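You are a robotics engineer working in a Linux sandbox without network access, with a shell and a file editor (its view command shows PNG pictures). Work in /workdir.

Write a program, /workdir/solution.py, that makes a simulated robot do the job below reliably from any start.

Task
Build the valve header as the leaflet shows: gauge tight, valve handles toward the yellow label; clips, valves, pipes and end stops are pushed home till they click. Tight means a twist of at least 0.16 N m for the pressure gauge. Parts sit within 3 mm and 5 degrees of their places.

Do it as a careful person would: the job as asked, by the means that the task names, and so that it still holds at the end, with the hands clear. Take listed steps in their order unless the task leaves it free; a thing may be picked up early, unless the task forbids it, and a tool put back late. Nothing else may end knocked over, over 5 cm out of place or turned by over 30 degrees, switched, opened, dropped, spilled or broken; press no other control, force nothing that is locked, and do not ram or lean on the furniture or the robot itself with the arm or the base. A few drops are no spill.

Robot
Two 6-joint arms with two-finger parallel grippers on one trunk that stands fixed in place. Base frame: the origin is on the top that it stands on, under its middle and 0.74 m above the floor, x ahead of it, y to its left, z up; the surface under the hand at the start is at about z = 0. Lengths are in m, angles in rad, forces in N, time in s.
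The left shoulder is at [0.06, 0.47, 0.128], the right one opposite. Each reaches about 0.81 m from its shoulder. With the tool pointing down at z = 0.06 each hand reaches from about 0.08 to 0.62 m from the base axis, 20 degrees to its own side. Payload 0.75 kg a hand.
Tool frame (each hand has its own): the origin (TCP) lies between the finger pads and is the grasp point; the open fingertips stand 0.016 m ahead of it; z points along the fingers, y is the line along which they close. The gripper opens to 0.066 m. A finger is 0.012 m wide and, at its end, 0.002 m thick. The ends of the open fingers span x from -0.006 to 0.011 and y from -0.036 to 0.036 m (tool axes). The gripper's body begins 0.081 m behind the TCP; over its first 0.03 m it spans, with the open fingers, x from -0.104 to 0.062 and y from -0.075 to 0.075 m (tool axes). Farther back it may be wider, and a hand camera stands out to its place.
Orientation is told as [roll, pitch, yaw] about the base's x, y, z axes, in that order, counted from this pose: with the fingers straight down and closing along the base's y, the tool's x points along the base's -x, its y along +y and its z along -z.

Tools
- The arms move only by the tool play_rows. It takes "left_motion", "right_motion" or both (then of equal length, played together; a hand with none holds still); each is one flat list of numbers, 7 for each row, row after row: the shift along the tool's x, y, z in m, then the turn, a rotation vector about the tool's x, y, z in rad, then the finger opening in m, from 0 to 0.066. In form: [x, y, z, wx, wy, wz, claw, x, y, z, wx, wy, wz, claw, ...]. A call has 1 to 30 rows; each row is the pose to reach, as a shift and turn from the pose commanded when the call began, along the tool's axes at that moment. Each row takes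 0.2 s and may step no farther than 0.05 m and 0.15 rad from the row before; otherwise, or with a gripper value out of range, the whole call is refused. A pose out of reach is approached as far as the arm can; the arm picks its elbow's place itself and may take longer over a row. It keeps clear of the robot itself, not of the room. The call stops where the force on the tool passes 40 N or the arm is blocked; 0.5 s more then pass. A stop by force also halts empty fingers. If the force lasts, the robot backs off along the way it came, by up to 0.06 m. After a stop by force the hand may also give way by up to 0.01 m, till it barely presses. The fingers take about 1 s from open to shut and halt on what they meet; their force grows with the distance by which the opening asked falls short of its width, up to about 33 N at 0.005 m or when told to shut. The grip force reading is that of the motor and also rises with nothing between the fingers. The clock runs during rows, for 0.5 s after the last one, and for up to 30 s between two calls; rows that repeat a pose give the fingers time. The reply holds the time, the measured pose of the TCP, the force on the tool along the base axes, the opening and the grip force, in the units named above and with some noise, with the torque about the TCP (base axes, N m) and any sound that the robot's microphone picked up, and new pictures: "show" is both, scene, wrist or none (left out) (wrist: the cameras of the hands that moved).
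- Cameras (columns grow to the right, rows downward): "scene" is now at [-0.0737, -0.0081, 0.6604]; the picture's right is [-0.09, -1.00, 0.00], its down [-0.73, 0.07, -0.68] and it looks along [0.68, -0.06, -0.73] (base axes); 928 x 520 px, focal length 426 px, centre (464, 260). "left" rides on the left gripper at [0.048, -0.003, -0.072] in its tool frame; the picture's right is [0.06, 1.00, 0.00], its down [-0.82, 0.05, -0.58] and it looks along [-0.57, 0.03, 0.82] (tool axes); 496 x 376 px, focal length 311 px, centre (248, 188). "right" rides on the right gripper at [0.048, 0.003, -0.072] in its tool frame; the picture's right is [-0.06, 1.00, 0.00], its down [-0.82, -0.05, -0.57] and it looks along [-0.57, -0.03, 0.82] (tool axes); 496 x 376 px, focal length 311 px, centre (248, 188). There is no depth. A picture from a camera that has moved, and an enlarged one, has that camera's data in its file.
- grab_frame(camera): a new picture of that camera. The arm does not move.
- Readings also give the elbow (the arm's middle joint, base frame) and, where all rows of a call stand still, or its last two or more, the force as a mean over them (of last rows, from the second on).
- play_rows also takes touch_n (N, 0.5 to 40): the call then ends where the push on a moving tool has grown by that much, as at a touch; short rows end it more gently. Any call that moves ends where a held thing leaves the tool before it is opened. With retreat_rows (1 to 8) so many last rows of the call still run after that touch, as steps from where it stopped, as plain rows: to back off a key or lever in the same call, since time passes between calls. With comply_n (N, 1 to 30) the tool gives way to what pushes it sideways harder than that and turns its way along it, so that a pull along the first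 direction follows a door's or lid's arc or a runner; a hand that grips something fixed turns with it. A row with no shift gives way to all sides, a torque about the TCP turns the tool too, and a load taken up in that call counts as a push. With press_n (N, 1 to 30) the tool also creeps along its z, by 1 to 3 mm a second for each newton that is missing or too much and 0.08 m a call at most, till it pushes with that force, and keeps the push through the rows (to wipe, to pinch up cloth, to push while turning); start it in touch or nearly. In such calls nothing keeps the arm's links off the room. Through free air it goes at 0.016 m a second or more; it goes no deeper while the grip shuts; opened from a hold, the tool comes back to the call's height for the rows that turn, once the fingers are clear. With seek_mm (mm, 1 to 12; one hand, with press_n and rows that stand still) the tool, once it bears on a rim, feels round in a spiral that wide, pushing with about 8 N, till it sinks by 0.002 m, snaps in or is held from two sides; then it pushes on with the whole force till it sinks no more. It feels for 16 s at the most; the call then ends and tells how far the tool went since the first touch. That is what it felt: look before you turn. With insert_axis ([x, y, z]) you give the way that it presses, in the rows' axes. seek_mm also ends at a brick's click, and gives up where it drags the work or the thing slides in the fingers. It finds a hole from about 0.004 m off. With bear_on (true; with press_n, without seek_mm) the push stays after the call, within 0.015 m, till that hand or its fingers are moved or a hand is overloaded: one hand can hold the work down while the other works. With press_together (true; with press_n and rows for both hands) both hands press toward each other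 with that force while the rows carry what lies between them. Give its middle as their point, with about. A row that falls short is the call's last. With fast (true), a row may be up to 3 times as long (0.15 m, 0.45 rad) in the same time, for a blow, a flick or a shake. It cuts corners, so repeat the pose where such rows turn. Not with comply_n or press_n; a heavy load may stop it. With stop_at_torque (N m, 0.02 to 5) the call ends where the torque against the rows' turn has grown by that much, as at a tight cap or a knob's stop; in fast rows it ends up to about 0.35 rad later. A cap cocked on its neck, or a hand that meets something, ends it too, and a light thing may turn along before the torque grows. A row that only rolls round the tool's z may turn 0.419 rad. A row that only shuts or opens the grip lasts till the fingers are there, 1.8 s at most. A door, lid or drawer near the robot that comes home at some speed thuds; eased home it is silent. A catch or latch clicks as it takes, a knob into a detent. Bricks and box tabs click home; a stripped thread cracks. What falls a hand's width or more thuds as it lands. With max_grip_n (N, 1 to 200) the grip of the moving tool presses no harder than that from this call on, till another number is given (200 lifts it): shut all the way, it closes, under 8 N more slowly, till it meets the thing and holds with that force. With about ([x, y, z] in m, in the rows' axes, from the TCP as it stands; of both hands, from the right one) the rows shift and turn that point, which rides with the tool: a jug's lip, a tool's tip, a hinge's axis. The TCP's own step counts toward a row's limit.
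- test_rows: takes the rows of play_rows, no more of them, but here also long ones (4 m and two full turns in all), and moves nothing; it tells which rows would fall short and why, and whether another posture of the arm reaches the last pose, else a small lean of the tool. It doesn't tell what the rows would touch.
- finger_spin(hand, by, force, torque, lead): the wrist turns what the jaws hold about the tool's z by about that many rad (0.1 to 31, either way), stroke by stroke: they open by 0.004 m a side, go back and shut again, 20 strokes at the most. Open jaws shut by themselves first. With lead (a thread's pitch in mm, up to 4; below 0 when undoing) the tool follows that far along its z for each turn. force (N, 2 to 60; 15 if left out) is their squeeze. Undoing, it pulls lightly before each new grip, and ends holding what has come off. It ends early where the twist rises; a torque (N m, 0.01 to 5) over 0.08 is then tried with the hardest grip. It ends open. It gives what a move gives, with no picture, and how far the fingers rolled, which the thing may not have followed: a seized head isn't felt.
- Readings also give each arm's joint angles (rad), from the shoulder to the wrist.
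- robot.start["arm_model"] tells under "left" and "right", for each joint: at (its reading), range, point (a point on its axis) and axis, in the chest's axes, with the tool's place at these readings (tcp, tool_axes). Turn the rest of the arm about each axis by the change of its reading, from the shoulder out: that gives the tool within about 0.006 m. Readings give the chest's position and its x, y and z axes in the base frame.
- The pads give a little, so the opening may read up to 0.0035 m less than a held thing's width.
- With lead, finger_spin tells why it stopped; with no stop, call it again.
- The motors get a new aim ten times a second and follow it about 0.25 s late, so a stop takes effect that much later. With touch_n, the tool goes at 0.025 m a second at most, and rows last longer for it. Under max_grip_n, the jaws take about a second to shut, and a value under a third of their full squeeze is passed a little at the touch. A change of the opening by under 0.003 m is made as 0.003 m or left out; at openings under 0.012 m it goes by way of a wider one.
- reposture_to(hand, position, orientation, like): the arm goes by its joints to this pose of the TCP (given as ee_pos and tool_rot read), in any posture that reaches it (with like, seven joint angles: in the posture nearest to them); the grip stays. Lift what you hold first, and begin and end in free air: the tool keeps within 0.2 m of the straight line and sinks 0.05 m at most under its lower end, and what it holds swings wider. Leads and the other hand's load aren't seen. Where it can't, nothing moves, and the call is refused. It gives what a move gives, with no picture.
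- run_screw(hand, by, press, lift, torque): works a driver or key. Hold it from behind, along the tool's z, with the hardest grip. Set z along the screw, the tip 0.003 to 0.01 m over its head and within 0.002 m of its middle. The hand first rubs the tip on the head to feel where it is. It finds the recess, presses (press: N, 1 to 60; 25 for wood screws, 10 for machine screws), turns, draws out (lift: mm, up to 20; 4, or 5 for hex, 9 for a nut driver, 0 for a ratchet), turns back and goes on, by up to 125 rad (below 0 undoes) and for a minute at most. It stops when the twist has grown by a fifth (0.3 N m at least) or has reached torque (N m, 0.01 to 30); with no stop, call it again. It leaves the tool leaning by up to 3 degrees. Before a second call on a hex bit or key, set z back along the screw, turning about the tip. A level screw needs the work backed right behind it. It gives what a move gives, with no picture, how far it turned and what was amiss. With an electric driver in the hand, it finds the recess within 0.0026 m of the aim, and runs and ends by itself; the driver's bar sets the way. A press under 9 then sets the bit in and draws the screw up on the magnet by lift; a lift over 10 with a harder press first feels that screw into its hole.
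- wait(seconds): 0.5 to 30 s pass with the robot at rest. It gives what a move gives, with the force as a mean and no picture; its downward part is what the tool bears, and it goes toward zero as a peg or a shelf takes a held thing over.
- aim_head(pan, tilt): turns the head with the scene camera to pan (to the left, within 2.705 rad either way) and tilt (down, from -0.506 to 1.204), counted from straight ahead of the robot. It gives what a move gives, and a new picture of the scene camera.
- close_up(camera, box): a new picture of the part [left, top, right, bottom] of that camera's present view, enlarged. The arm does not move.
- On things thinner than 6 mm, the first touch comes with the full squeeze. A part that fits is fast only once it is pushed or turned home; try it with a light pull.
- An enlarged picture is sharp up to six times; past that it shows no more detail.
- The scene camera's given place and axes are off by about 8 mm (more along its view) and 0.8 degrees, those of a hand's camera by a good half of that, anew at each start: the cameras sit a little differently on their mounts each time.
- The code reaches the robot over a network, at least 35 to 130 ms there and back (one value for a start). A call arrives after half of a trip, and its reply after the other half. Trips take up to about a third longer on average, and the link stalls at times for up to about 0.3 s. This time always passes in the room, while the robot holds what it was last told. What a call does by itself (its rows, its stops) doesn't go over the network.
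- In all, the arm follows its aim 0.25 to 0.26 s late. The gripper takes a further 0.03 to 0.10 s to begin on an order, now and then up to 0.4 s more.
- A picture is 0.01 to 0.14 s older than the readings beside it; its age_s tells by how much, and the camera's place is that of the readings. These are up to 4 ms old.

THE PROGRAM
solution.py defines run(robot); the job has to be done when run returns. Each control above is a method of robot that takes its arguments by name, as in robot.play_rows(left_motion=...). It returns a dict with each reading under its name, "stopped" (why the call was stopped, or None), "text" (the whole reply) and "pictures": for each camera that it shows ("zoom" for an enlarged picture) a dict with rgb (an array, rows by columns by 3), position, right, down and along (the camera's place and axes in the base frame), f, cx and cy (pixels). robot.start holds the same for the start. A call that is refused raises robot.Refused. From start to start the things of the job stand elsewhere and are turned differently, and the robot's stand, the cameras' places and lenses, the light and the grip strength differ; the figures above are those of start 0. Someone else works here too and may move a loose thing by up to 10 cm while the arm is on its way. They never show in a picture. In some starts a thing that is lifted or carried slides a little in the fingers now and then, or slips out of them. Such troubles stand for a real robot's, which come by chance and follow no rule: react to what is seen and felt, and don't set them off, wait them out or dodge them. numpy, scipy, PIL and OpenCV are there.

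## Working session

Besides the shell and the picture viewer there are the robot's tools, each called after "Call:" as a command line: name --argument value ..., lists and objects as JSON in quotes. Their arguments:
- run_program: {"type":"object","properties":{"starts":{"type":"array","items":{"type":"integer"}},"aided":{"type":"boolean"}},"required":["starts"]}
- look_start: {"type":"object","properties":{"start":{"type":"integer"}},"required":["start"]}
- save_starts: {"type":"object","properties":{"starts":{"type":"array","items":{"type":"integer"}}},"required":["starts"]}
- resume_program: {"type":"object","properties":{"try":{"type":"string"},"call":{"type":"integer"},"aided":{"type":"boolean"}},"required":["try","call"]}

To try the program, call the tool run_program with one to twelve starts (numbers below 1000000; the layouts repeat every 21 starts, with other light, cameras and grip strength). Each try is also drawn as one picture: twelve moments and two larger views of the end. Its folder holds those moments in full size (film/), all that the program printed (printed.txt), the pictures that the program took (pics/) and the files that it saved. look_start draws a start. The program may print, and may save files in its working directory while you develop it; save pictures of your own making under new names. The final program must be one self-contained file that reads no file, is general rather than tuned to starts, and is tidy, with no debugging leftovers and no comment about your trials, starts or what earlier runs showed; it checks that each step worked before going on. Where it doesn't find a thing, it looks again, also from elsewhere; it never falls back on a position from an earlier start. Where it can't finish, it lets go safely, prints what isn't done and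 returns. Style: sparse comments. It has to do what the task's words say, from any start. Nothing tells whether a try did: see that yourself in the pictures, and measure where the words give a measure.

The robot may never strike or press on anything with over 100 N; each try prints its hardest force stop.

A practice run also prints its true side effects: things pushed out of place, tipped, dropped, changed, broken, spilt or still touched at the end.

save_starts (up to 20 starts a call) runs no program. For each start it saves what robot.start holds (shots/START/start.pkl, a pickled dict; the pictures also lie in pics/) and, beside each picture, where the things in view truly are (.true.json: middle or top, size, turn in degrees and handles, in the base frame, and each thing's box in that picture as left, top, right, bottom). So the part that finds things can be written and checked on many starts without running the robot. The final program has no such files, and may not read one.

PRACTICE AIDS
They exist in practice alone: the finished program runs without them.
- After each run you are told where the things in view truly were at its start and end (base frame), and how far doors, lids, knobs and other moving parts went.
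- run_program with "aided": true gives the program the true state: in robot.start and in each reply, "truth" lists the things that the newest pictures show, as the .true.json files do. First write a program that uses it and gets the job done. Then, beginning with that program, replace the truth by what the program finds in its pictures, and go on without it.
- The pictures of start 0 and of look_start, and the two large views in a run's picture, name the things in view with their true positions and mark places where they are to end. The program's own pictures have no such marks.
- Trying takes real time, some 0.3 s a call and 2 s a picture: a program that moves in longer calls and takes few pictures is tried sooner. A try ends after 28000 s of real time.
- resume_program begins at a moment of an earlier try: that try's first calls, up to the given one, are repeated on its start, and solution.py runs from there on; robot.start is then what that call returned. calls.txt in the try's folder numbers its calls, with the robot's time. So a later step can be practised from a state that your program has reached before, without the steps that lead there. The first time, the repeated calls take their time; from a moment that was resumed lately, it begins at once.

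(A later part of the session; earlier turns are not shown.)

```bash
cd /workdir; ls; wc -l src/*.py dev/*.py; cat mk.sh; cat src/a_geom.py src/b_parts.py
```

```text
__pycache__
dev
mk.sh
pics
runs
shots
solution.py
src
start0
view
   229 src/a_geom.py
   126 src/b_parts.py
   255 src/c_vision.py
   120 src/d_arm.py
   147 src/e_bench.py
   251 src/f_hand.py
   283 src/g_plan.py
   196 src/h_eyes.py
   317 src/i_job.py
    47 dev/base0.py
    27 dev/bias.py
    64 dev/collect.py
     7 dev/full.py
    35 dev/geo.py
    52 dev/geo2.py
    43 dev/geo3.py
    17 dev/geo4.py
    38 dev/geo5.py
    60 dev/layout.py
    20 dev/mont.py
     3 dev/sub.py
    16 dev/t.py
    20 dev/t2.py
    38 dev/t3.py
   142 dev/tail.py
    17 dev/util.py
     2 dev/x.py
  2572 total
#!/bin/bash
cd /workdir; cat src/*.py "$@" > solution.py
"""Builds the valve header. Lengths are in mm, poses are 4 x 4 matrices."""
import itertools

import cv2
import numpy as np
from scipy.spatial.transform import Rotation

PI = np.pi
DEG = PI / 180
X, Y, Z = np.eye(3)
RNG = np.random.default_rng(0)


# ---------------------------------------------------------------- geometry

def unit(v):
    return v / (np.linalg.norm(v, axis=-1, keepdims=True) + 1e-12)


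def norm(v):
    return float(np.linalg.norm(v))


def rot(w):
    a = norm(w)
    if a < 1e-12:
        return np.eye(3)
    x, y, z = np.asarray(w) / a
    k = np.array([[0, -z, y], [z, 0, -x], [-y, x, 0]])
    return np.eye(3) + np.sin(a) * k + (1 - np.cos(a)) * k @ k


def rotvec(R):
    return Rotation.from_matrix(R[:3, :3]).as_rotvec()


def pose(p=(0, 0, 0), R=None):
    T = np.eye(4)
    T[:3, 3] = p
    if R is not None:
        T[:3, :3] = R
    return T


def turn(w, about=(0, 0, 0)):
    R = rot(w)
    return pose(about - R @ about, R)


def inv(T):
    return pose(-T[:3, :3].T @ T[:3, 3], T[:3, :3].T)


def apply(T, P):
    return np.asarray(P, float) @ T[:3, :3].T + T[:3, 3]


def shifted(T, v):
    return pose(T[:3, 3] + v, T[:3, :3])


def gap(A, B):
    """Shift and turn, in base axes, that lead from A to B."""
    return B[:3, 3] - A[:3, 3], rotvec(B[:3, :3] @ A[:3, :3].T)


def nudged(T, v, w):
    return pose(T[:3, 3] + v, rot(w) @ T[:3, :3])


def blend(A, B, s):
    v, w = gap(A, B)
    return nudged(A, s * v, s * w)


def angle(a, b):
    return float(np.arccos(np.clip(unit(a) @ unit(b), -1, 1)))


def swing(a, b):
    """The least turn that takes direction a to direction b."""
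    return unit(np.cross(a, b)) * angle(a, b)


def frame(z, x):
    z = unit(np.asarray(z, float))
    y = unit(np.cross(z, x))
    return np.c_[np.cross(y, z), y, z]


def heading(a):
    return np.array([np.cos(a), np.sin(a), 0])


# ---------------------------------------------------------------- solids

RED, BLUE, WHITE, BRASS, COPPER, BLACK, GREY, WOOD, PLAIN = range(9)
BOX, ROD, RING = range(3)


def box(x, y, z, stuff):
    lim = np.array([a if np.ndim(a) else (-a, a) for a in (x, y, z)], float)
    lim.sort(axis=1)
    return BOX, np.eye(3), lim.mean(1), np.diff(lim)[:, 0] / 2, stuff


def slab(a, b, across, wide, thick, stuff):
    """A box from a to b that reaches by wide toward across; thick is its span along the third axis."""
    a, b = np.array(a, float), np.array(b, float)
    R = frame(b - a, across)
    _, _, c, half, _ = box((0, wide), thick, (0, norm(b - a)), stuff)
    return BOX, R, a + R @ c, half, stuff


def rod(r, z0, z1, stuff, at=(0, 0, 0), axis=Z, kind=ROD):
    R = frame(axis, Y if abs(axis[1]) < .9 else X)
    return kind, R, at + axis * (z0 + z1) / 2, np.array([r, r, abs(z1 - z0) / 2]), stuff


def ring(r, z, stuff, **place):
    """A circle that shows in pictures but has no body."""
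    return rod(r, z, z, stuff, kind=RING, **place)


class Shape:
    """A set of boxes and cylinders."""

    def __init__(self, solids=(), arrays=None):
        self.arrays = arrays or [np.array(a) for a in zip(*solids)]
        self.kind, self.R, self.c, self.half, self.stuff = self.arrays
        self.marks = None

    def at(self, T):
        out = Shape(arrays=[self.kind, T[:3, :3] @ self.R, apply(T, self.c), self.half, self.stuff])
        out.marks = self.creases()
        return out

    def only(self, keep):
        return Shape(arrays=[a[keep] for a in self.arrays])

    def __add__(self, other):
        if other is None:
            return self
        return Shape(arrays=[np.concatenate(p) for p in zip(self.arrays, other.arrays)])

    def local(self, P):
        return (P[None] - self.c[:, None]) @ self.R

    def distance(self, P):
        """Signed distance of each point from each solid."""
        L = self.local(P)
        q = np.abs(L) - self.half[:, None]
        k = self.kind != BOX
        q[k, :, 0] = np.hypot(L[k, :, 0], L[k, :, 1]) - self.half[k, :1]
        q[k, :, 1] = -1e3
        d = np.sqrt((np.maximum(q, 0) ** 2).sum(-1)) + np.minimum(q.max(-1), 0)
        d[self.kind == RING] = 1e3
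        return d

    def cast(self, eye, P, shrink=0.):
        """First solid on each ray from eye through P, and where (1 is at P)."""
        o = self.local(eye[None]).astype(np.float32)
        d = ((P - eye) @ self.R + 1e-9).astype(np.float32)
        h = np.maximum(self.half - shrink, 1e-3)[:, None].astype(np.float32)
        a, b = (-h - o) / d, (h - o) / d
        lo, hi = np.minimum(a, b), np.maximum(a, b)
        t0 = np.maximum(np.maximum(lo[..., 0], lo[..., 1]), lo[..., 2])
        t1 = np.minimum(np.minimum(hi[..., 0], hi[..., 1]), hi[..., 2])
        k = self.kind == ROD
        o, d = o[k], d[k]
        A = d[..., 0] ** 2 + d[..., 1] ** 2
        mid = -(o[..., 0] * d[..., 0] + o[..., 1] * d[..., 1]) / A
        room = h[k, :, 0] ** 2 - (o[..., 0] * d[..., 1] - o[..., 1] * d[..., 0]) ** 2 / A
        span = np.where(room > 0, np.sqrt(np.abs(room) / A), -1)
        t0[k], t1[k] = np.maximum(t0[k], mid - span), np.minimum(t1[k], mid + span)
        t0[(t0 > t1) | (t0 < 0) | (self.kind == RING)[:, None]] = np.inf
        first = t0.argmin(0)
        return first, t0[first, np.arange(len(P))]

    def creases(self):
        """Points on the box edges and cylinder rims: solid, place in it, direction."""
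        if self.marks is None:
            out = [(np.zeros(0, int), np.zeros((0, 3)), np.zeros((0, 3)))]
            for k, (kind, h) in enumerate(zip(self.kind, self.half)):
                if kind == BOX:
                    for axis, s, t in itertools.product(range(3), (-1, 1), (-1, 1)):
                        u = np.roll([[v, s, t] for v in spread(h[axis])], axis, 1)
                        out.append((np.full(len(u), k), u, np.tile(np.eye(3)[axis], (len(u), 1))))
                    continue
                a = np.linspace(0, 2 * PI, int(np.clip(h[0] * 3, 16, 56)), endpoint=False)
                for s in (-1, 1)[:1 + (kind == ROD)]:
                    out.append((np.full(len(a), k), np.c_[np.cos(a), np.sin(a), 0 * a + s],
                                np.c_[-np.sin(a), np.cos(a), 0 * a]))
            self.marks = [np.concatenate(a) for a in zip(*out)]
        return self.marks

    def outline(self, eye):
        """The creases and the cylinders' flanks as seen from eye."""
        out = [self.creases()]
        for k in np.flatnonzero(self.kind == ROD):
            o = (eye - self.c[k]) @ self.R[k]
            ratio = self.half[k, 0] / (np.hypot(o[0], o[1]) + 1e-9)
            if ratio < 1:
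                v = spread(self.half[k, 2])
                for a in np.arctan2(o[1], o[0]) + np.arccos(ratio) * np.array([-1, 1]):
                    out.append((np.full(len(v), k), heading(a) + np.outer(v, Z), np.tile(Z, (len(v), 1))))
        return [np.concatenate(a) for a in zip(*out)]

    def near(self, p, reach):
        return self.only(self.distance(np.asarray(p, float)[None])[:, 0] < reach)

    def hulls(self):
        a = (np.arange(12) + .5) * PI / 6
        u = np.array([np.c_[np.cos(a), np.sin(a), 0 * a + s] for s in (-1, 1)]).reshape(1, -1, 3)
        u = np.where(self.kind[:, None, None] == BOX, np.sign(u), u)
        return self.c[:, None] + (u * self.half[:, None]) @ self.R.transpose(0, 2, 1)

    def points(self, k, u):
        return self.c[k] + np.einsum('nij,nj->ni', self.R[k], u * self.half[k])


def spread(half):
    n = int(np.clip(half if half < 16 else 12 + half / 4, 1, 50))
    return (np.arange(n) * 2 + 1) / n - 1


def join(shapes):
    shapes = [s for s in shapes if s is not None]
    return Shape(arrays=[np.concatenate(a) for a in zip(*(s.arrays for s in shapes))]) if shapes else None


# ---------------------------------------------------------------- the parts

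BOARD_TOP = 14.
BOARD_X, BOARD_Y = (-105., 225.), 350.
COLOURS = {'blue': BLUE, 'white': WHITE, 'red': RED}
HOLDER_X = {'blue': -55., 'white': 20., 'red': 95.}
SPIGOT_Y = {'blue': 32., 'white': -23., 'red': -78.}
STUD_Y, SADDLE_Y = 86.3, 125.3


def board_shape():
    s = [box(BOARD_X, BOARD_Y, (-BOARD_TOP, 0), WOOD), rod(5, 0, 8, WOOD, np.array([175., 310, 0]))]
    for a in (-1, 1):
        s += [box((56 * a, 68 * a), 30, (0, 8.5), WOOD), box(30, (171 * a, 183 * a), (0, 8.5), WOOD)]
    for x in HOLDER_X.values():
        s += [rod(7, 0, 11, WOOD, np.array([x, -235, 0])), rod(15, 0, 17, WOOD, np.array([x, 235, 0]))]
    return Shape(s)


def mount_shape():
    s = [box(55, 170, (0, 16), WHITE), box((31, 51), 65, (15, 16.1), BRASS)]
    for y in (-SADDLE_Y, SADDLE_Y):
        span = (y - 12.3, y + 12.3)
        s.append(box(22.6, span, (16, 28), BLACK))
        for a in (-1, 1):
            s += [box((13.5 * a, 19.9 * a), span, (28, 53.5), BLACK), box((15.5 * a, 19.4 * a), span, (52.5, 55.5), BLACK)]
            s += [box((19.9 * a, 22.6 * a), (y + 10.6 * b, y + 12.3 * b), (28, 50.5), BLACK) for b in (-1, 1)]
    return Shape(s)


def header_shape():
    s = [box(12.7, 140, 12.7, BRASS), rod(11.7, -168, -150, BRASS, axis=Y), rod(6.9, 12.7, 24.5, BRASS, STUD_Y * Y)]
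    for a in (-1, 1):
        s += [box(16, (140 * a, 149 * a), 14.8, BRASS), box(14.8, (140 * a, 149 * a), 16, BRASS),
              box(14.8, (145 * a, 150 * a), 14.8, BRASS)]
    for y in SPIGOT_Y.values():
        s += [rod(10.3, 12.7, 16, BRASS, y * Y), rod(7.9, 16, 32, COPPER, y * Y), rod(6.9, 31, 33, COPPER, y * Y)]
    return Shape(s)


def clip_shape():
    return Shape([box(22.5, 9.8, (13, 18.8), GREY)] + [box((20.1 * a, 22.5 * a), 9.8, (0, 13), GREY) for a in (-1, 1)])


def gauge_shape():
    return Shape([rod(10.7, 0, 15.5, BRASS), rod(5.4, 15.5, 21, BRASS), rod(25, -8.5, 12, BLACK, 45 * Z, X),
                  rod(23, -10.5, -8, BLACK, 45 * Z, X), rod(23, 11, 12.2, PLAIN, 45 * Z, X)])


def valve_shape(c):
    return Shape([rod(12, .7, 16.8, c), rod(11.3, 0, 1, c), rod(11.3, 16.8, 43.8, BRASS), rod(12, 43.8, 61.3, c),
                  rod(11.3, 61, 62, c), rod(4.8, 10, 19, BRASS, 30 * Z, X), box((18.3, 25), 5.1, (12.6, 47.2), c),
                  ring(7.8, 0, c), ring(7.8, 62, c)])


def pipe_shape(c):
    return Shape([rod(8, 0, 85, c), ring(5.7, 0, c), ring(5.7, 85, c)])


def stop_shape(c):
    return Shape([rod(12, .5, 3.5, c), rod(12, 3.5, 7.8, PLAIN), rod(12, 7.8, 16, c), rod(12, 16, 19.8, c),
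                  rod(10, 19.8, 22, c), ring(8, .5, c)])


def leaflet_shape():
    return Shape([slab([95, 0, 8], [-55, 0, 265], X, -3, (-210, 210), WHITE), box((-97, 90), 210, (0, 4), PLAIN)])


def tray_shape():
    walls = [box(*spans, (0, 26), RED) for a in (-1, 1) for spans in (((56 * a, 60 * a), 60), (60, (56 * a, 60 * a)))]
    return Shape([box(60, 60, (0, 3), RED)] + walls)


BOARD, MOUNT, LEAFLET, TRAY = board_shape(), mount_shape(), leaflet_shape(), tray_shape()
FLIP = turn(PI * Z)
UPEND = {'valve': turn(PI * X, 31 * Z), 'pipe': turn(PI * X, 42.5 * Z)}


class Part:
    """A loose thing: its shape, the ways it can lie (ups), and the turns that leave it looking the same (twins)."""

    def __init__(self, name, shape, middle, ups, twins=(), colour=None):
        self.name, self.shape, self.middle, self.colour = name, shape, np.array(middle, float), colour
        self.kind = name.split()[-1]
        self.weight = {'header': 5.3, 'gauge': .7, 'valve': .4}.get(self.kind, 0.)
        self.round = self.kind in ('pipe', 'stop')
        self.twins = np.array([np.eye(4)] + list(twins))
        self.stuffs = [s for s in np.unique(shape.stuff) if s < WOOD]
        P = np.concatenate([shape.points(*shape.outline(d * 1e4)[:2]) for d in (X, Y, X + Y, X - Y)])
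        tips = (P @ np.r_[np.eye(3), -np.eye(3)].T).argmax(0)
        self.skin = P[np.r_[np.unique(np.round(P / 3.5), axis=0, return_index=True)[1], tips]]
        self.radius = np.linalg.norm(self.skin - self.middle, axis=1).max()
        self.rests = []
        for up in ups:
            R = frame(up, Z if abs(up[2]) < .9 else X).T
            self.rests.append(pose(np.r_[-(R @ self.middle)[:2], -(P @ R[2]).min()], R))
        self.T, self.home, self.lead = None, False, 0.

    def centre(self, T=None):
        return apply(self.T if T is None else T, self.middle)

    def lying(self, step, both_ends=False):
        """Its poses on a level top, with the middle over the origin."""
        out = []
        upended = [rest @ UPEND[self.kind] for rest in self.rests if both_ends and self.kind == 'valve']
        for rest in self.rests + upended:
            whole = step if self.round and abs(rest[2, 2]) > .9 else 180 if self.kind == 'clip' and rest[2, 2] else 360
            out += [turn(a * DEG * Z) @ rest for a in np.arange(0, whole, step)]
        return out


def make_parts():
    spins = [turn(a * DEG * Z) for a in range(15, 360, 15)]
    parts = [Part('header', header_shape(), (0, -3, 0), (Z, X, -X))]
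    for colour, c in COLOURS.items():
        parts.append(Part(colour + ' pipe', pipe_shape(c), 42.5 * Z, (Z, X), spins, colour))
    for colour, c in COLOURS.items():
        parts.append(Part(colour + ' valve', valve_shape(c), (2, 0, 31), ((-.28, .96, 0), Z), (), colour))
    parts.append(Part('gauge', gauge_shape(), 38 * Z, (Z, X, -X)))
    for which in ('first', 'second'):
        parts.append(Part(which + ' clip', clip_shape(), 12 * Z, (Z, -Z, Y, X), [FLIP]))
    for colour, c in COLOURS.items():
        parts.append(Part(colour + ' stop', stop_shape(c), 11 * Z, (Z, -Z, X), spins, colour))
    return parts
```

```bash
cd /workdir; cat src/c_vision.py src/d_arm.py
```

```text
# ---------------------------------------------------------------- pictures

def ramp(v, lo, hi):
    return np.clip((v - lo) / (hi - lo), 0, 1)


def stuff_maps(rgb):
    """How much each pixel looks like each material, from 0 to 1."""
    rgb = cv2.GaussianBlur(rgb, (0, 0), .8)
    h, s, v = cv2.split(cv2.cvtColor(rgb, cv2.COLOR_RGB2HSV))
    r, g, b = cv2.split(rgb + .005)
    h = np.where(h > 300, h - 360, h)
    lit = ramp(v * s, .03, .09)
    return {
        RED: ramp(s, .45, .62) * ramp(h, 16, 9) * ramp(h, -40, -25) * lit,
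        BLUE: ramp(s, .35, .52) * ramp(h, 195, 205) * ramp(h, 260, 245) * lit,
        WHITE: ramp(s, .25, .14) * ramp(v, .38, .65) * ramp(r / g, .92, .98),
        BRASS: np.maximum(ramp(s, .54, .7) * ramp(h, 27, 33) * lit, ramp(v, .88, .95) * ramp(h, 43, 47) * ramp(s, .25, .36)) * ramp(h, 68, 58),
        COPPER: ramp(s, .54, .7) * ramp(h, 8, 14) * ramp(h, 33, 27) * lit,
        BLACK: ramp(v, .38, .22) * ramp(v * s, .16, .09),
        GREY: ramp(v * s, .16, .09) * np.maximum(ramp(b / g - .025 * ramp(v, .45, .7), .99, 1.025) * ramp(v, .85, .72), ramp(v, .45, .3)),
    }


def sample(image, uv):
    uv = uv.astype(np.float32)
    return cv2.remap(image, uv[..., 0], uv[..., 1], cv2.INTER_LINEAR, borderMode=cv2.BORDER_REPLICATE)


def white_balance(rgb):
    """Gains that give the board's plywood its usual tint."""
    c = rgb[::3, ::3].reshape(-1, 3) + 1e-3
    g, b = c[:, 1] / c[:, 0], c[:, 2] / c[:, 0]
    wood = (c[:, 0] > 100) & (c[:, 0] < 250) & (b > .5) & (b < .86) & (g < 1.03) & (g / b > 1.15) & (g / b < 1.45)
    if wood.mean() < .02:
        return np.ones(3)
    gain = np.array([1, .88 / np.median(g[wood]), .68 / np.median(b[wood])])
    return gain / gain.min()


class View:
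    """A picture with its camera; T is the camera's pose in the frame that is fitted in."""

    def __init__(self, picture, gain=1.):
        self.raw = picture['rgb']
        self.rgb = np.minimum(self.raw * (gain / 255.), 1).astype(np.float32)
        self.f = picture['f']
        self.centre = np.array([picture['cx'], picture['cy']]) - .5
        self.size = np.array(self.rgb.shape[1::-1])
        self.told = pose(np.array(picture['position']) * 1e3, frame(picture['along'], picture['right']))
        self.T = self.told
        self.stuff = stuff_maps(self.rgb)
        self.smooth = cv2.GaussianBlur(np.sqrt(self.rgb + .02), (0, 0), .9)
        self.fields = {}

    @property
    def eye(self):
        return self.T[:3, 3]

    def project(self, P):
        L = (P - self.eye) @ self.T[:3, :3]
        return self.centre + self.f * L[..., :2] / np.maximum(L[..., 2:], 1)

    def depth(self, P):
        return (P - self.eye) @ self.T[:3, 2]

    def rays(self, uv):
        d = (np.asarray(uv, float) - self.centre) / self.f
        return d @ self.T[:3, :2].T + self.T[:3, 2]

    def on_level(self, uv, z):
        d = self.rays(uv)
        return self.eye + d * (z - self.eye[2]) / d[..., 2:]

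    def inside(self, uv, margin=3):
        return ((uv > margin) & (uv < self.size - 1 - margin)).all(-1)

    def paint(self, shape, scale):
        """The pixels that a shape covers, in the picture shrunk by scale."""
        mask = np.zeros(np.round(self.size[::-1] / scale).astype(int), np.uint8)
        for P in shape.hulls():
            if self.depth(P).min() > 5:
                uv = np.clip((self.project(P) + .5) / scale - .5, -1e4, 1e4)
                cv2.fillConvexPoly(mask, cv2.convexHull(np.round(uv * 4).astype(np.int32)), 1, shift=2)
        return mask

    def field(self, stuff, blur):
        """Slope of a material's map, or doubled edge direction, about 1 on a clean edge."""
        if (stuff, blur) not in self.fields:
            if stuff is None:
                if blur == 0:
                    gx, gy = (cv2.Sobel(self.smooth, -1, a, 1 - a, scale=1 / 8) for a in (1, 0))
                    xx, yy, xy = ((a * b).sum(-1) for a, b in ((gx, gx), (gy, gy), (gx, gy)))
                    out = np.dstack([xx - yy, 2 * xy]) / (xx + yy + 4e-4)[..., None]
                else:
                    out = cv2.GaussianBlur(self.field(None, 0), (0, 0), blur) * (.5 + blur / 2)
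            else:
                m = cv2.GaussianBlur(self.stuff[stuff], (0, 0), blur)
                out = np.dstack([cv2.Sobel(m, -1, a, 1 - a, scale=(blur + .3) * 2.5 / 8) for a in (1, 0)])
            self.fields[stuff, blur] = out
        return self.fields[stuff, blur]


class Edges:
    """The visible edge points of a shape in a view, with the material on either side."""

    def __init__(self, view, shape, others=None, most=500):
        self.view = view
        k, u, d = shape.outline(view.eye)
        P = shape.points(k, u)
        keep = np.flatnonzero(view.inside(view.project(P)) & (view.depth(P) > 15))
        keep = keep[shape.cast(view.eye, P[keep], .08)[1] > 1 - .4 / view.depth(P[keep])]
        if len(keep) > 1.5 * most:
            keep = keep[np.linspace(0, len(keep) - 1, int(1.5 * most)).astype(int)]
        k, u, d, P = k[keep], u[keep], d[keep], P[keep]
        uv, z = view.project(P), view.depth(P)
        t = view.project(P + .1 * np.einsum('nij,nj->ni', shape.R[k], d)) - uv
        n = unit(np.c_[-t[:, 1], t[:, 0]])
        good = np.linalg.norm(t, axis=1) * z / view.f > .02
        whole = shape + others
        sides = []
        for s in (-1, 1):
            first, far = whole.cast(view.eye, view.eye + view.rays(uv + 2 * s * n) * z[:, None])
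            sides.append(np.where(np.isfinite(far), whole.stuff[first], -1))
            good &= ~((first >= len(shape.kind)) & (far < 1 - 6 / z))
        self.k, self.u, self.P, self.uv, self.z, self.n = (a[good] for a in (k, u, P, uv, z, n))
        self.behind, self.ahead = sides[0][good], sides[1][good]
        self.border = self.behind != self.ahead
        self.count = len(self.P)

    def slope(self, about):
        """Pixel shift of each point for a shift and a turn of the shape about a point."""
        R = self.view.T[:3, :3]
        xy = (self.uv - self.view.centre) / self.view.f
        J = (R.T[None, :2] - xy[..., None] * R[:, 2]) * (self.view.f / self.z)[:, None, None]
        return np.concatenate([J, np.cross((self.P - about)[:, None], J)], -1)

    def support(self, uv, blur, pick=slice(None)):
        """How well the picture shows these edges at the places uv (points by tries by 2)."""
        n, behind, ahead = self.n[pick], self.behind[pick], self.ahead[pick]
        n = n.astype(np.float32)[:, None]
        e = sample(self.view.field(None, blur), uv)
        plain = e[..., 0] * (n[..., 0] ** 2 - n[..., 1] ** 2) + e[..., 1] * 2 * n[..., 0] * n[..., 1]
        out = .4 * np.clip(plain, -.3, 1)
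        signed, count = np.zeros_like(out), np.zeros((len(out), 1), np.float32)
        for stuff in self.view.stuff:
            sign = (ahead == stuff).astype(np.float32) - (behind == stuff)
            i = np.flatnonzero(sign)
            if len(i):
                g = sample(self.view.field(stuff, blur), uv[i])
                signed[i] += sign[i, None] * (g[..., 0] * n[i, :, 0] + g[..., 1] * n[i, :, 1])
                count[i] += 1
        return out + .6 * np.clip(signed / np.sqrt(np.maximum(count, 1)), -.5, 1)

    def measure(self, reach):
        """Offset along the normal to the likeliest edge near each point, and its weight."""
        steps = np.arange(-np.ceil(reach) - 1, np.ceil(reach) + 1.1, .5)
        uv = self.uv[:, None] + steps[:, None] * self.n[:, None]
        colour = sample(self.view.smooth, uv)
        g = np.linalg.norm(colour[:, 2:] - colour[:, :-2], axis=-1)
        fit = np.maximum(self.support(uv[:, 2:-2], 1.5), 0)
        mid = g[:, 1:-1]
        merit = fit * mid / (mid + .02) * ((mid >= g[:, 2:]) & (mid >= g[:, :-2]))
        i = (merit * np.exp(-(steps[2:-2] / reach) ** 2)).argmax(1)
        j = np.arange(self.count)
        a, b, c = g[j, i], g[j, i + 1], g[j, i + 2]
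        return steps[i + 2] + .25 * np.clip((c - a) / (2 * b - a - c + 1e-9), -1, 1), merit[j, i]


def leeway(shift, spin, axes=np.eye(3)):
    """Six columns that span the likely shifts (mm) and turns (degrees) along the given axes."""
    S = np.zeros((6, 6))
    S[:3, :3] = axes[:3, :3] * shift
    S[3:, 3:] = axes[:3, :3] * spin * DEG
    return S


def moved_cov(cov, by):
    """A covariance of shift and turn, told for a point that lies by so much from the present one."""
    A = np.eye(6)
    A[:3, 3:] = np.cross(np.eye(3), by).T
    return A @ cov @ A.T


class Fit:
    """Pose of a shape from its edges in one or more views, starting from a guess T and a leeway."""

    def __init__(self, views, shape, T, S, others=None, about=(0, 0, 0), search=True, tries=500):
        self.views, self.shape, self.others, self.S = views, shape, others, S
        self.start, self.about = T, apply(T, about)
        self.x = np.zeros(6)
        self.score, self.count, self.matched, self.cov = 0., 0, 0., S @ S.T
        if search:
            self.search(tries)
        self.refine((5, 3, 2, 1.5) if search else (7, 4, 2.5, 1.5))

    @property
    def T(self):
        m = self.S @ self.x
        return shifted(turn(m[3:], self.about), m[:3]) @ self.start

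    def edges(self, most=500):
        shape = self.shape.at(self.T)
        found = [Edges(v, shape, self.others, most) for v in self.views]
        pivot = self.about + (self.S @ self.x)[:3]
        return [(e, e.slope(pivot) @ self.S) for e in found if e.count]

    def search(self, tries):
        swarm, shrink = None, 1.
        for blur in (12, 6, 6, 3, 3, 1.5):
            seen = self.edges(130)
            if not seen:
                return
            J = np.concatenate([j for _, j in seen])
            size = np.sqrt((J ** 2).sum(1).mean(0)) + 1e-6
            if swarm is None:
                if blur > 3 and size.max() < 1.2 * blur:
                    continue
                swarm = RNG.normal(size=(3 * tries, 6))
            else:
                jitter = RNG.normal(size=(tries, 6)) * np.minimum(.7 * blur / size, shrink)
                jitter[:len(swarm)] = 0
                swarm = np.resize(swarm, (tries, 6)) + jitter
            shrink *= .7
            score = 0
            for e, j in seen:
                uv = e.uv[:, None] + (j @ (swarm - self.x).T).transpose(0, 2, 1)
                score = score + e.support(uv, blur).sum(0)
            score = score / len(J) - .004 * (swarm ** 2).sum(1)
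            swarm = swarm[np.argsort(-score)[:tries // 12]]
            self.x = swarm[0].copy()

    def refine(self, reaches):
        for reach in reaches:
            seen = self.edges()
            if not seen:
                self.score, self.count, self.matched = 0., 0, 0.
                return
            J = np.concatenate([np.einsum('ni,nij->nj', e.n, j) for e, j in seen])
            off, merit = (np.concatenate(a) for a in zip(*(e.measure(reach) for e, _ in seen)))
            step = np.zeros(6)
            for _ in range(5):
                miss = off - J @ step
                w = merit / (1 + (miss / (reach / 2.5)) ** 2) ** 2 * min(1, 150 / len(J))
                H = J.T @ (w[:, None] * J) + np.eye(6)
                step = np.linalg.solve(H, J.T @ (w * off) - self.x)
            self.x = self.x + step
        hit = merit * np.exp(-(miss / 1.5) ** 2)
        border = np.concatenate([e.border for e, _ in seen])
        self.count = int(border.sum())
        self.score = float(hit.sum() / (self.count + .4 * (len(J) - self.count) + 10))
        self.matched = float(((hit > .12) & border).sum() / (self.count + 5))
        self.cov = self.S @ np.linalg.inv(H) @ self.S.T


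# ---------------------------------------------------------------- arm model

LEFT, RIGHT = -1, 1
BENT = 1.02
LOW = np.array([-3., -1.78, .45, -3., .22, -3.])
HIGH = np.array([3., 1.19, 3.1, 3., 2.1, 3.])
FLANGE = np.array([[0, 0, 1.], [0, 1, 0], [-1, 0, 0]])
DOWN = np.diag([-1., 1, -1])
UPPER, FORE, TOOL = np.array([60., 0, 300]), 300., 199.7
OPEN = 66.


def shoulder(side):
    return np.array([60., -470 * side, 128])


def stretch(side, p):
    return np.linalg.norm((p - shoulder(side))[..., :2], axis=-1)


def spin(axis, a):
    R = np.zeros(np.shape(a) + (3, 3))
    i, j = (axis + 1) % 3, (axis + 2) % 3
    R[..., axis, axis] = 1
    R[..., i, i] = R[..., j, j] = np.cos(a)
    R[..., j, i], R[..., i, j] = np.sin(a), -np.sin(a)
    return R


def links(side, q):
    """Tool pose, wrist and elbow for joint angles (one set or many)."""
    q = np.moveaxis(q, -1, 0)
    A = spin(2, side * q[0]) @ spin(1, q[1])
    B = A @ spin(1, q[2] - PI / 2)
    C = B @ spin(0, side * q[3]) @ spin(1, q[4]) @ spin(0, side * q[5])
    elbow = shoulder(side) + A @ UPPER
    wrist = elbow + B[..., 0] * FORE
    T = np.zeros(C.shape[:-2] + (4, 4))
    T[..., :3, :3], T[..., :3, 3], T[..., 3, 3] = C @ FLANGE, wrist + C[..., 0] * TOOL, 1
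    return T, wrist, elbow


def forward(side, q):
    return links(side, q)[0]


def inverse(side, T):
    """Joint angles for tool poses, and by how much the stretched arm falls short."""
    C = T[..., :3, :3] @ FLANGE.T
    w = T[..., :3, 3] - C[..., 0] * TOOL - shoulder(side)
    a, r = np.arctan2(w[..., 1], w[..., 0]), np.hypot(w[..., 0], w[..., 1])
    d, upper = np.hypot(r, w[..., 2]), norm(UPPER)
    up = np.arctan2(w[..., 2], r) + np.arccos(np.clip((upper ** 2 + d ** 2 - FORE ** 2) / (2 * upper * d), -1, 1))
    rise = np.arctan2(w[..., 2] - upper * np.sin(up), r - upper * np.cos(up))
    q1 = PI / 2 - up - np.arctan2(UPPER[0], UPPER[2])
    M = np.swapaxes(spin(2, a) @ spin(1, -rise), -1, -2) @ C
    q = np.stack([side * a, q1, PI / 2 - q1 - rise, side * np.arctan2(M[..., 1, 0], -M[..., 2, 0]),
                  np.arccos(np.clip(M[..., 0, 0], -1, 1)), side * np.arctan2(M[..., 0, 1], M[..., 0, 2])], -1)
    return q, np.maximum(d - upper - FORE, 0)


def jacobian(side, q):
    T = forward(side, q + 1e-5 * np.eye(7, 6, -1))
    return np.array([np.r_[gap(T[0], t)] for t in T[1:]]).T * 1e5


def lens(side):
    """The hand camera's stated pose in the tool's axes."""
    return pose([48, 3 * side, -72], frame([-.5749, -.0343 * side, .8175], [-.0598 * side, .9982, 0]))


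def finger_shape(opening, filled=True):
    s = []
    for a in (-1, 1):
        y = a * opening / 2
        s += [box((-1.9, 7.8), (y, y + 1.37 * a), (12, 15), BLACK),
              slab([-1.9, y, 15], [-21.2, y + 5.4 * a, -38.5], X, 6, (0, -1.2 * a), BLACK),
              slab([7.8, y + 1.37 * a, 15], [16.4, y + 21.2 * a, -28.5], -X, 6, (0, -1.2 * a), BLACK)]
        if filled:
            for b in (6, 14, 24, 36, 50, 66):
                span = (y + a * (.1 * b + 1), y + a * min(1 + .45 * b, 25))
                s.append(box((max(-1 - .36 * b, -25), 7 + .25 * b), span, (15 - b, 7 - 1.15 * b), BLACK))
    return Shape(s)


GRIPPER = Shape([box(20, 75, (-101, -81), BLACK), box((-40, 25), 22, (-135, -101), BLACK), box((44, 60), 8, (-88, -73), BLACK),
                 box((-115, -40), 21, (-130, -90), BLACK), box(25, 30, (-210, -135), BLACK)])


def hand_balls():
    """Balls that fill the hand: place in the tool's axes, share of the opening along y, radius."""
    out = []
    for s, b in itertools.product((-1, 1), (1, 5, 10, 16, 23, 31, 41, 53, 67, 82)):
        inner, outer = .08 * b, min(1.6 + .45 * b, 26)
        r = (outer - inner) / 2
        for x in np.linspace(max(-2 - .36 * b, -27) + .8 * r, min(8 + .25 * b, 27) - .8 * r, 3):
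            out.append((x, s * (inner + r), 15.5 - b, s / 2, r))
    out += [(x, y, -91, 0, 15) for x in (-11, 11) for y in np.linspace(-66, 66, 7)]
    out += [(x, 0, z, 0, r) for x, z, r in ((52, -79, 13), (36, -88, 11), (5, -116, 28), (-25, -116, 28), (-60, -112, 24),
                                            (-93, -108, 30), (0, -148, 34), (0, -175, 36), (0, -200, 44))]
    return np.array(out)


HAND = hand_balls()
RADII = np.r_[HAND[:, 4], [46, 40, 36, 36, 36, 40, 52], [42] * 4]
WARY = np.r_[np.clip((15 - HAND[:, 2]) / 16, 0, 8), [10] * 11]


def hand_points(T, opening):
    P = HAND[:, :3] + np.multiply.outer(opening, np.outer(HAND[:, 3], Y))
    return P @ np.swapaxes(T[..., :3, :3], -1, -2) + T[..., None, :3, 3]


def arm_points(side, q, opening):
    T, wrist, elbow = links(side, q)
    fore = [wrist + (elbow - wrist) * s for s in np.linspace(1 / 7, 1, 7)]
    upper = [elbow + (shoulder(side) - elbow) * s for s in (.2, .4, .6, .8)]
    return np.concatenate([hand_points(T, opening), np.stack(fore + upper, -2)], -2)
```

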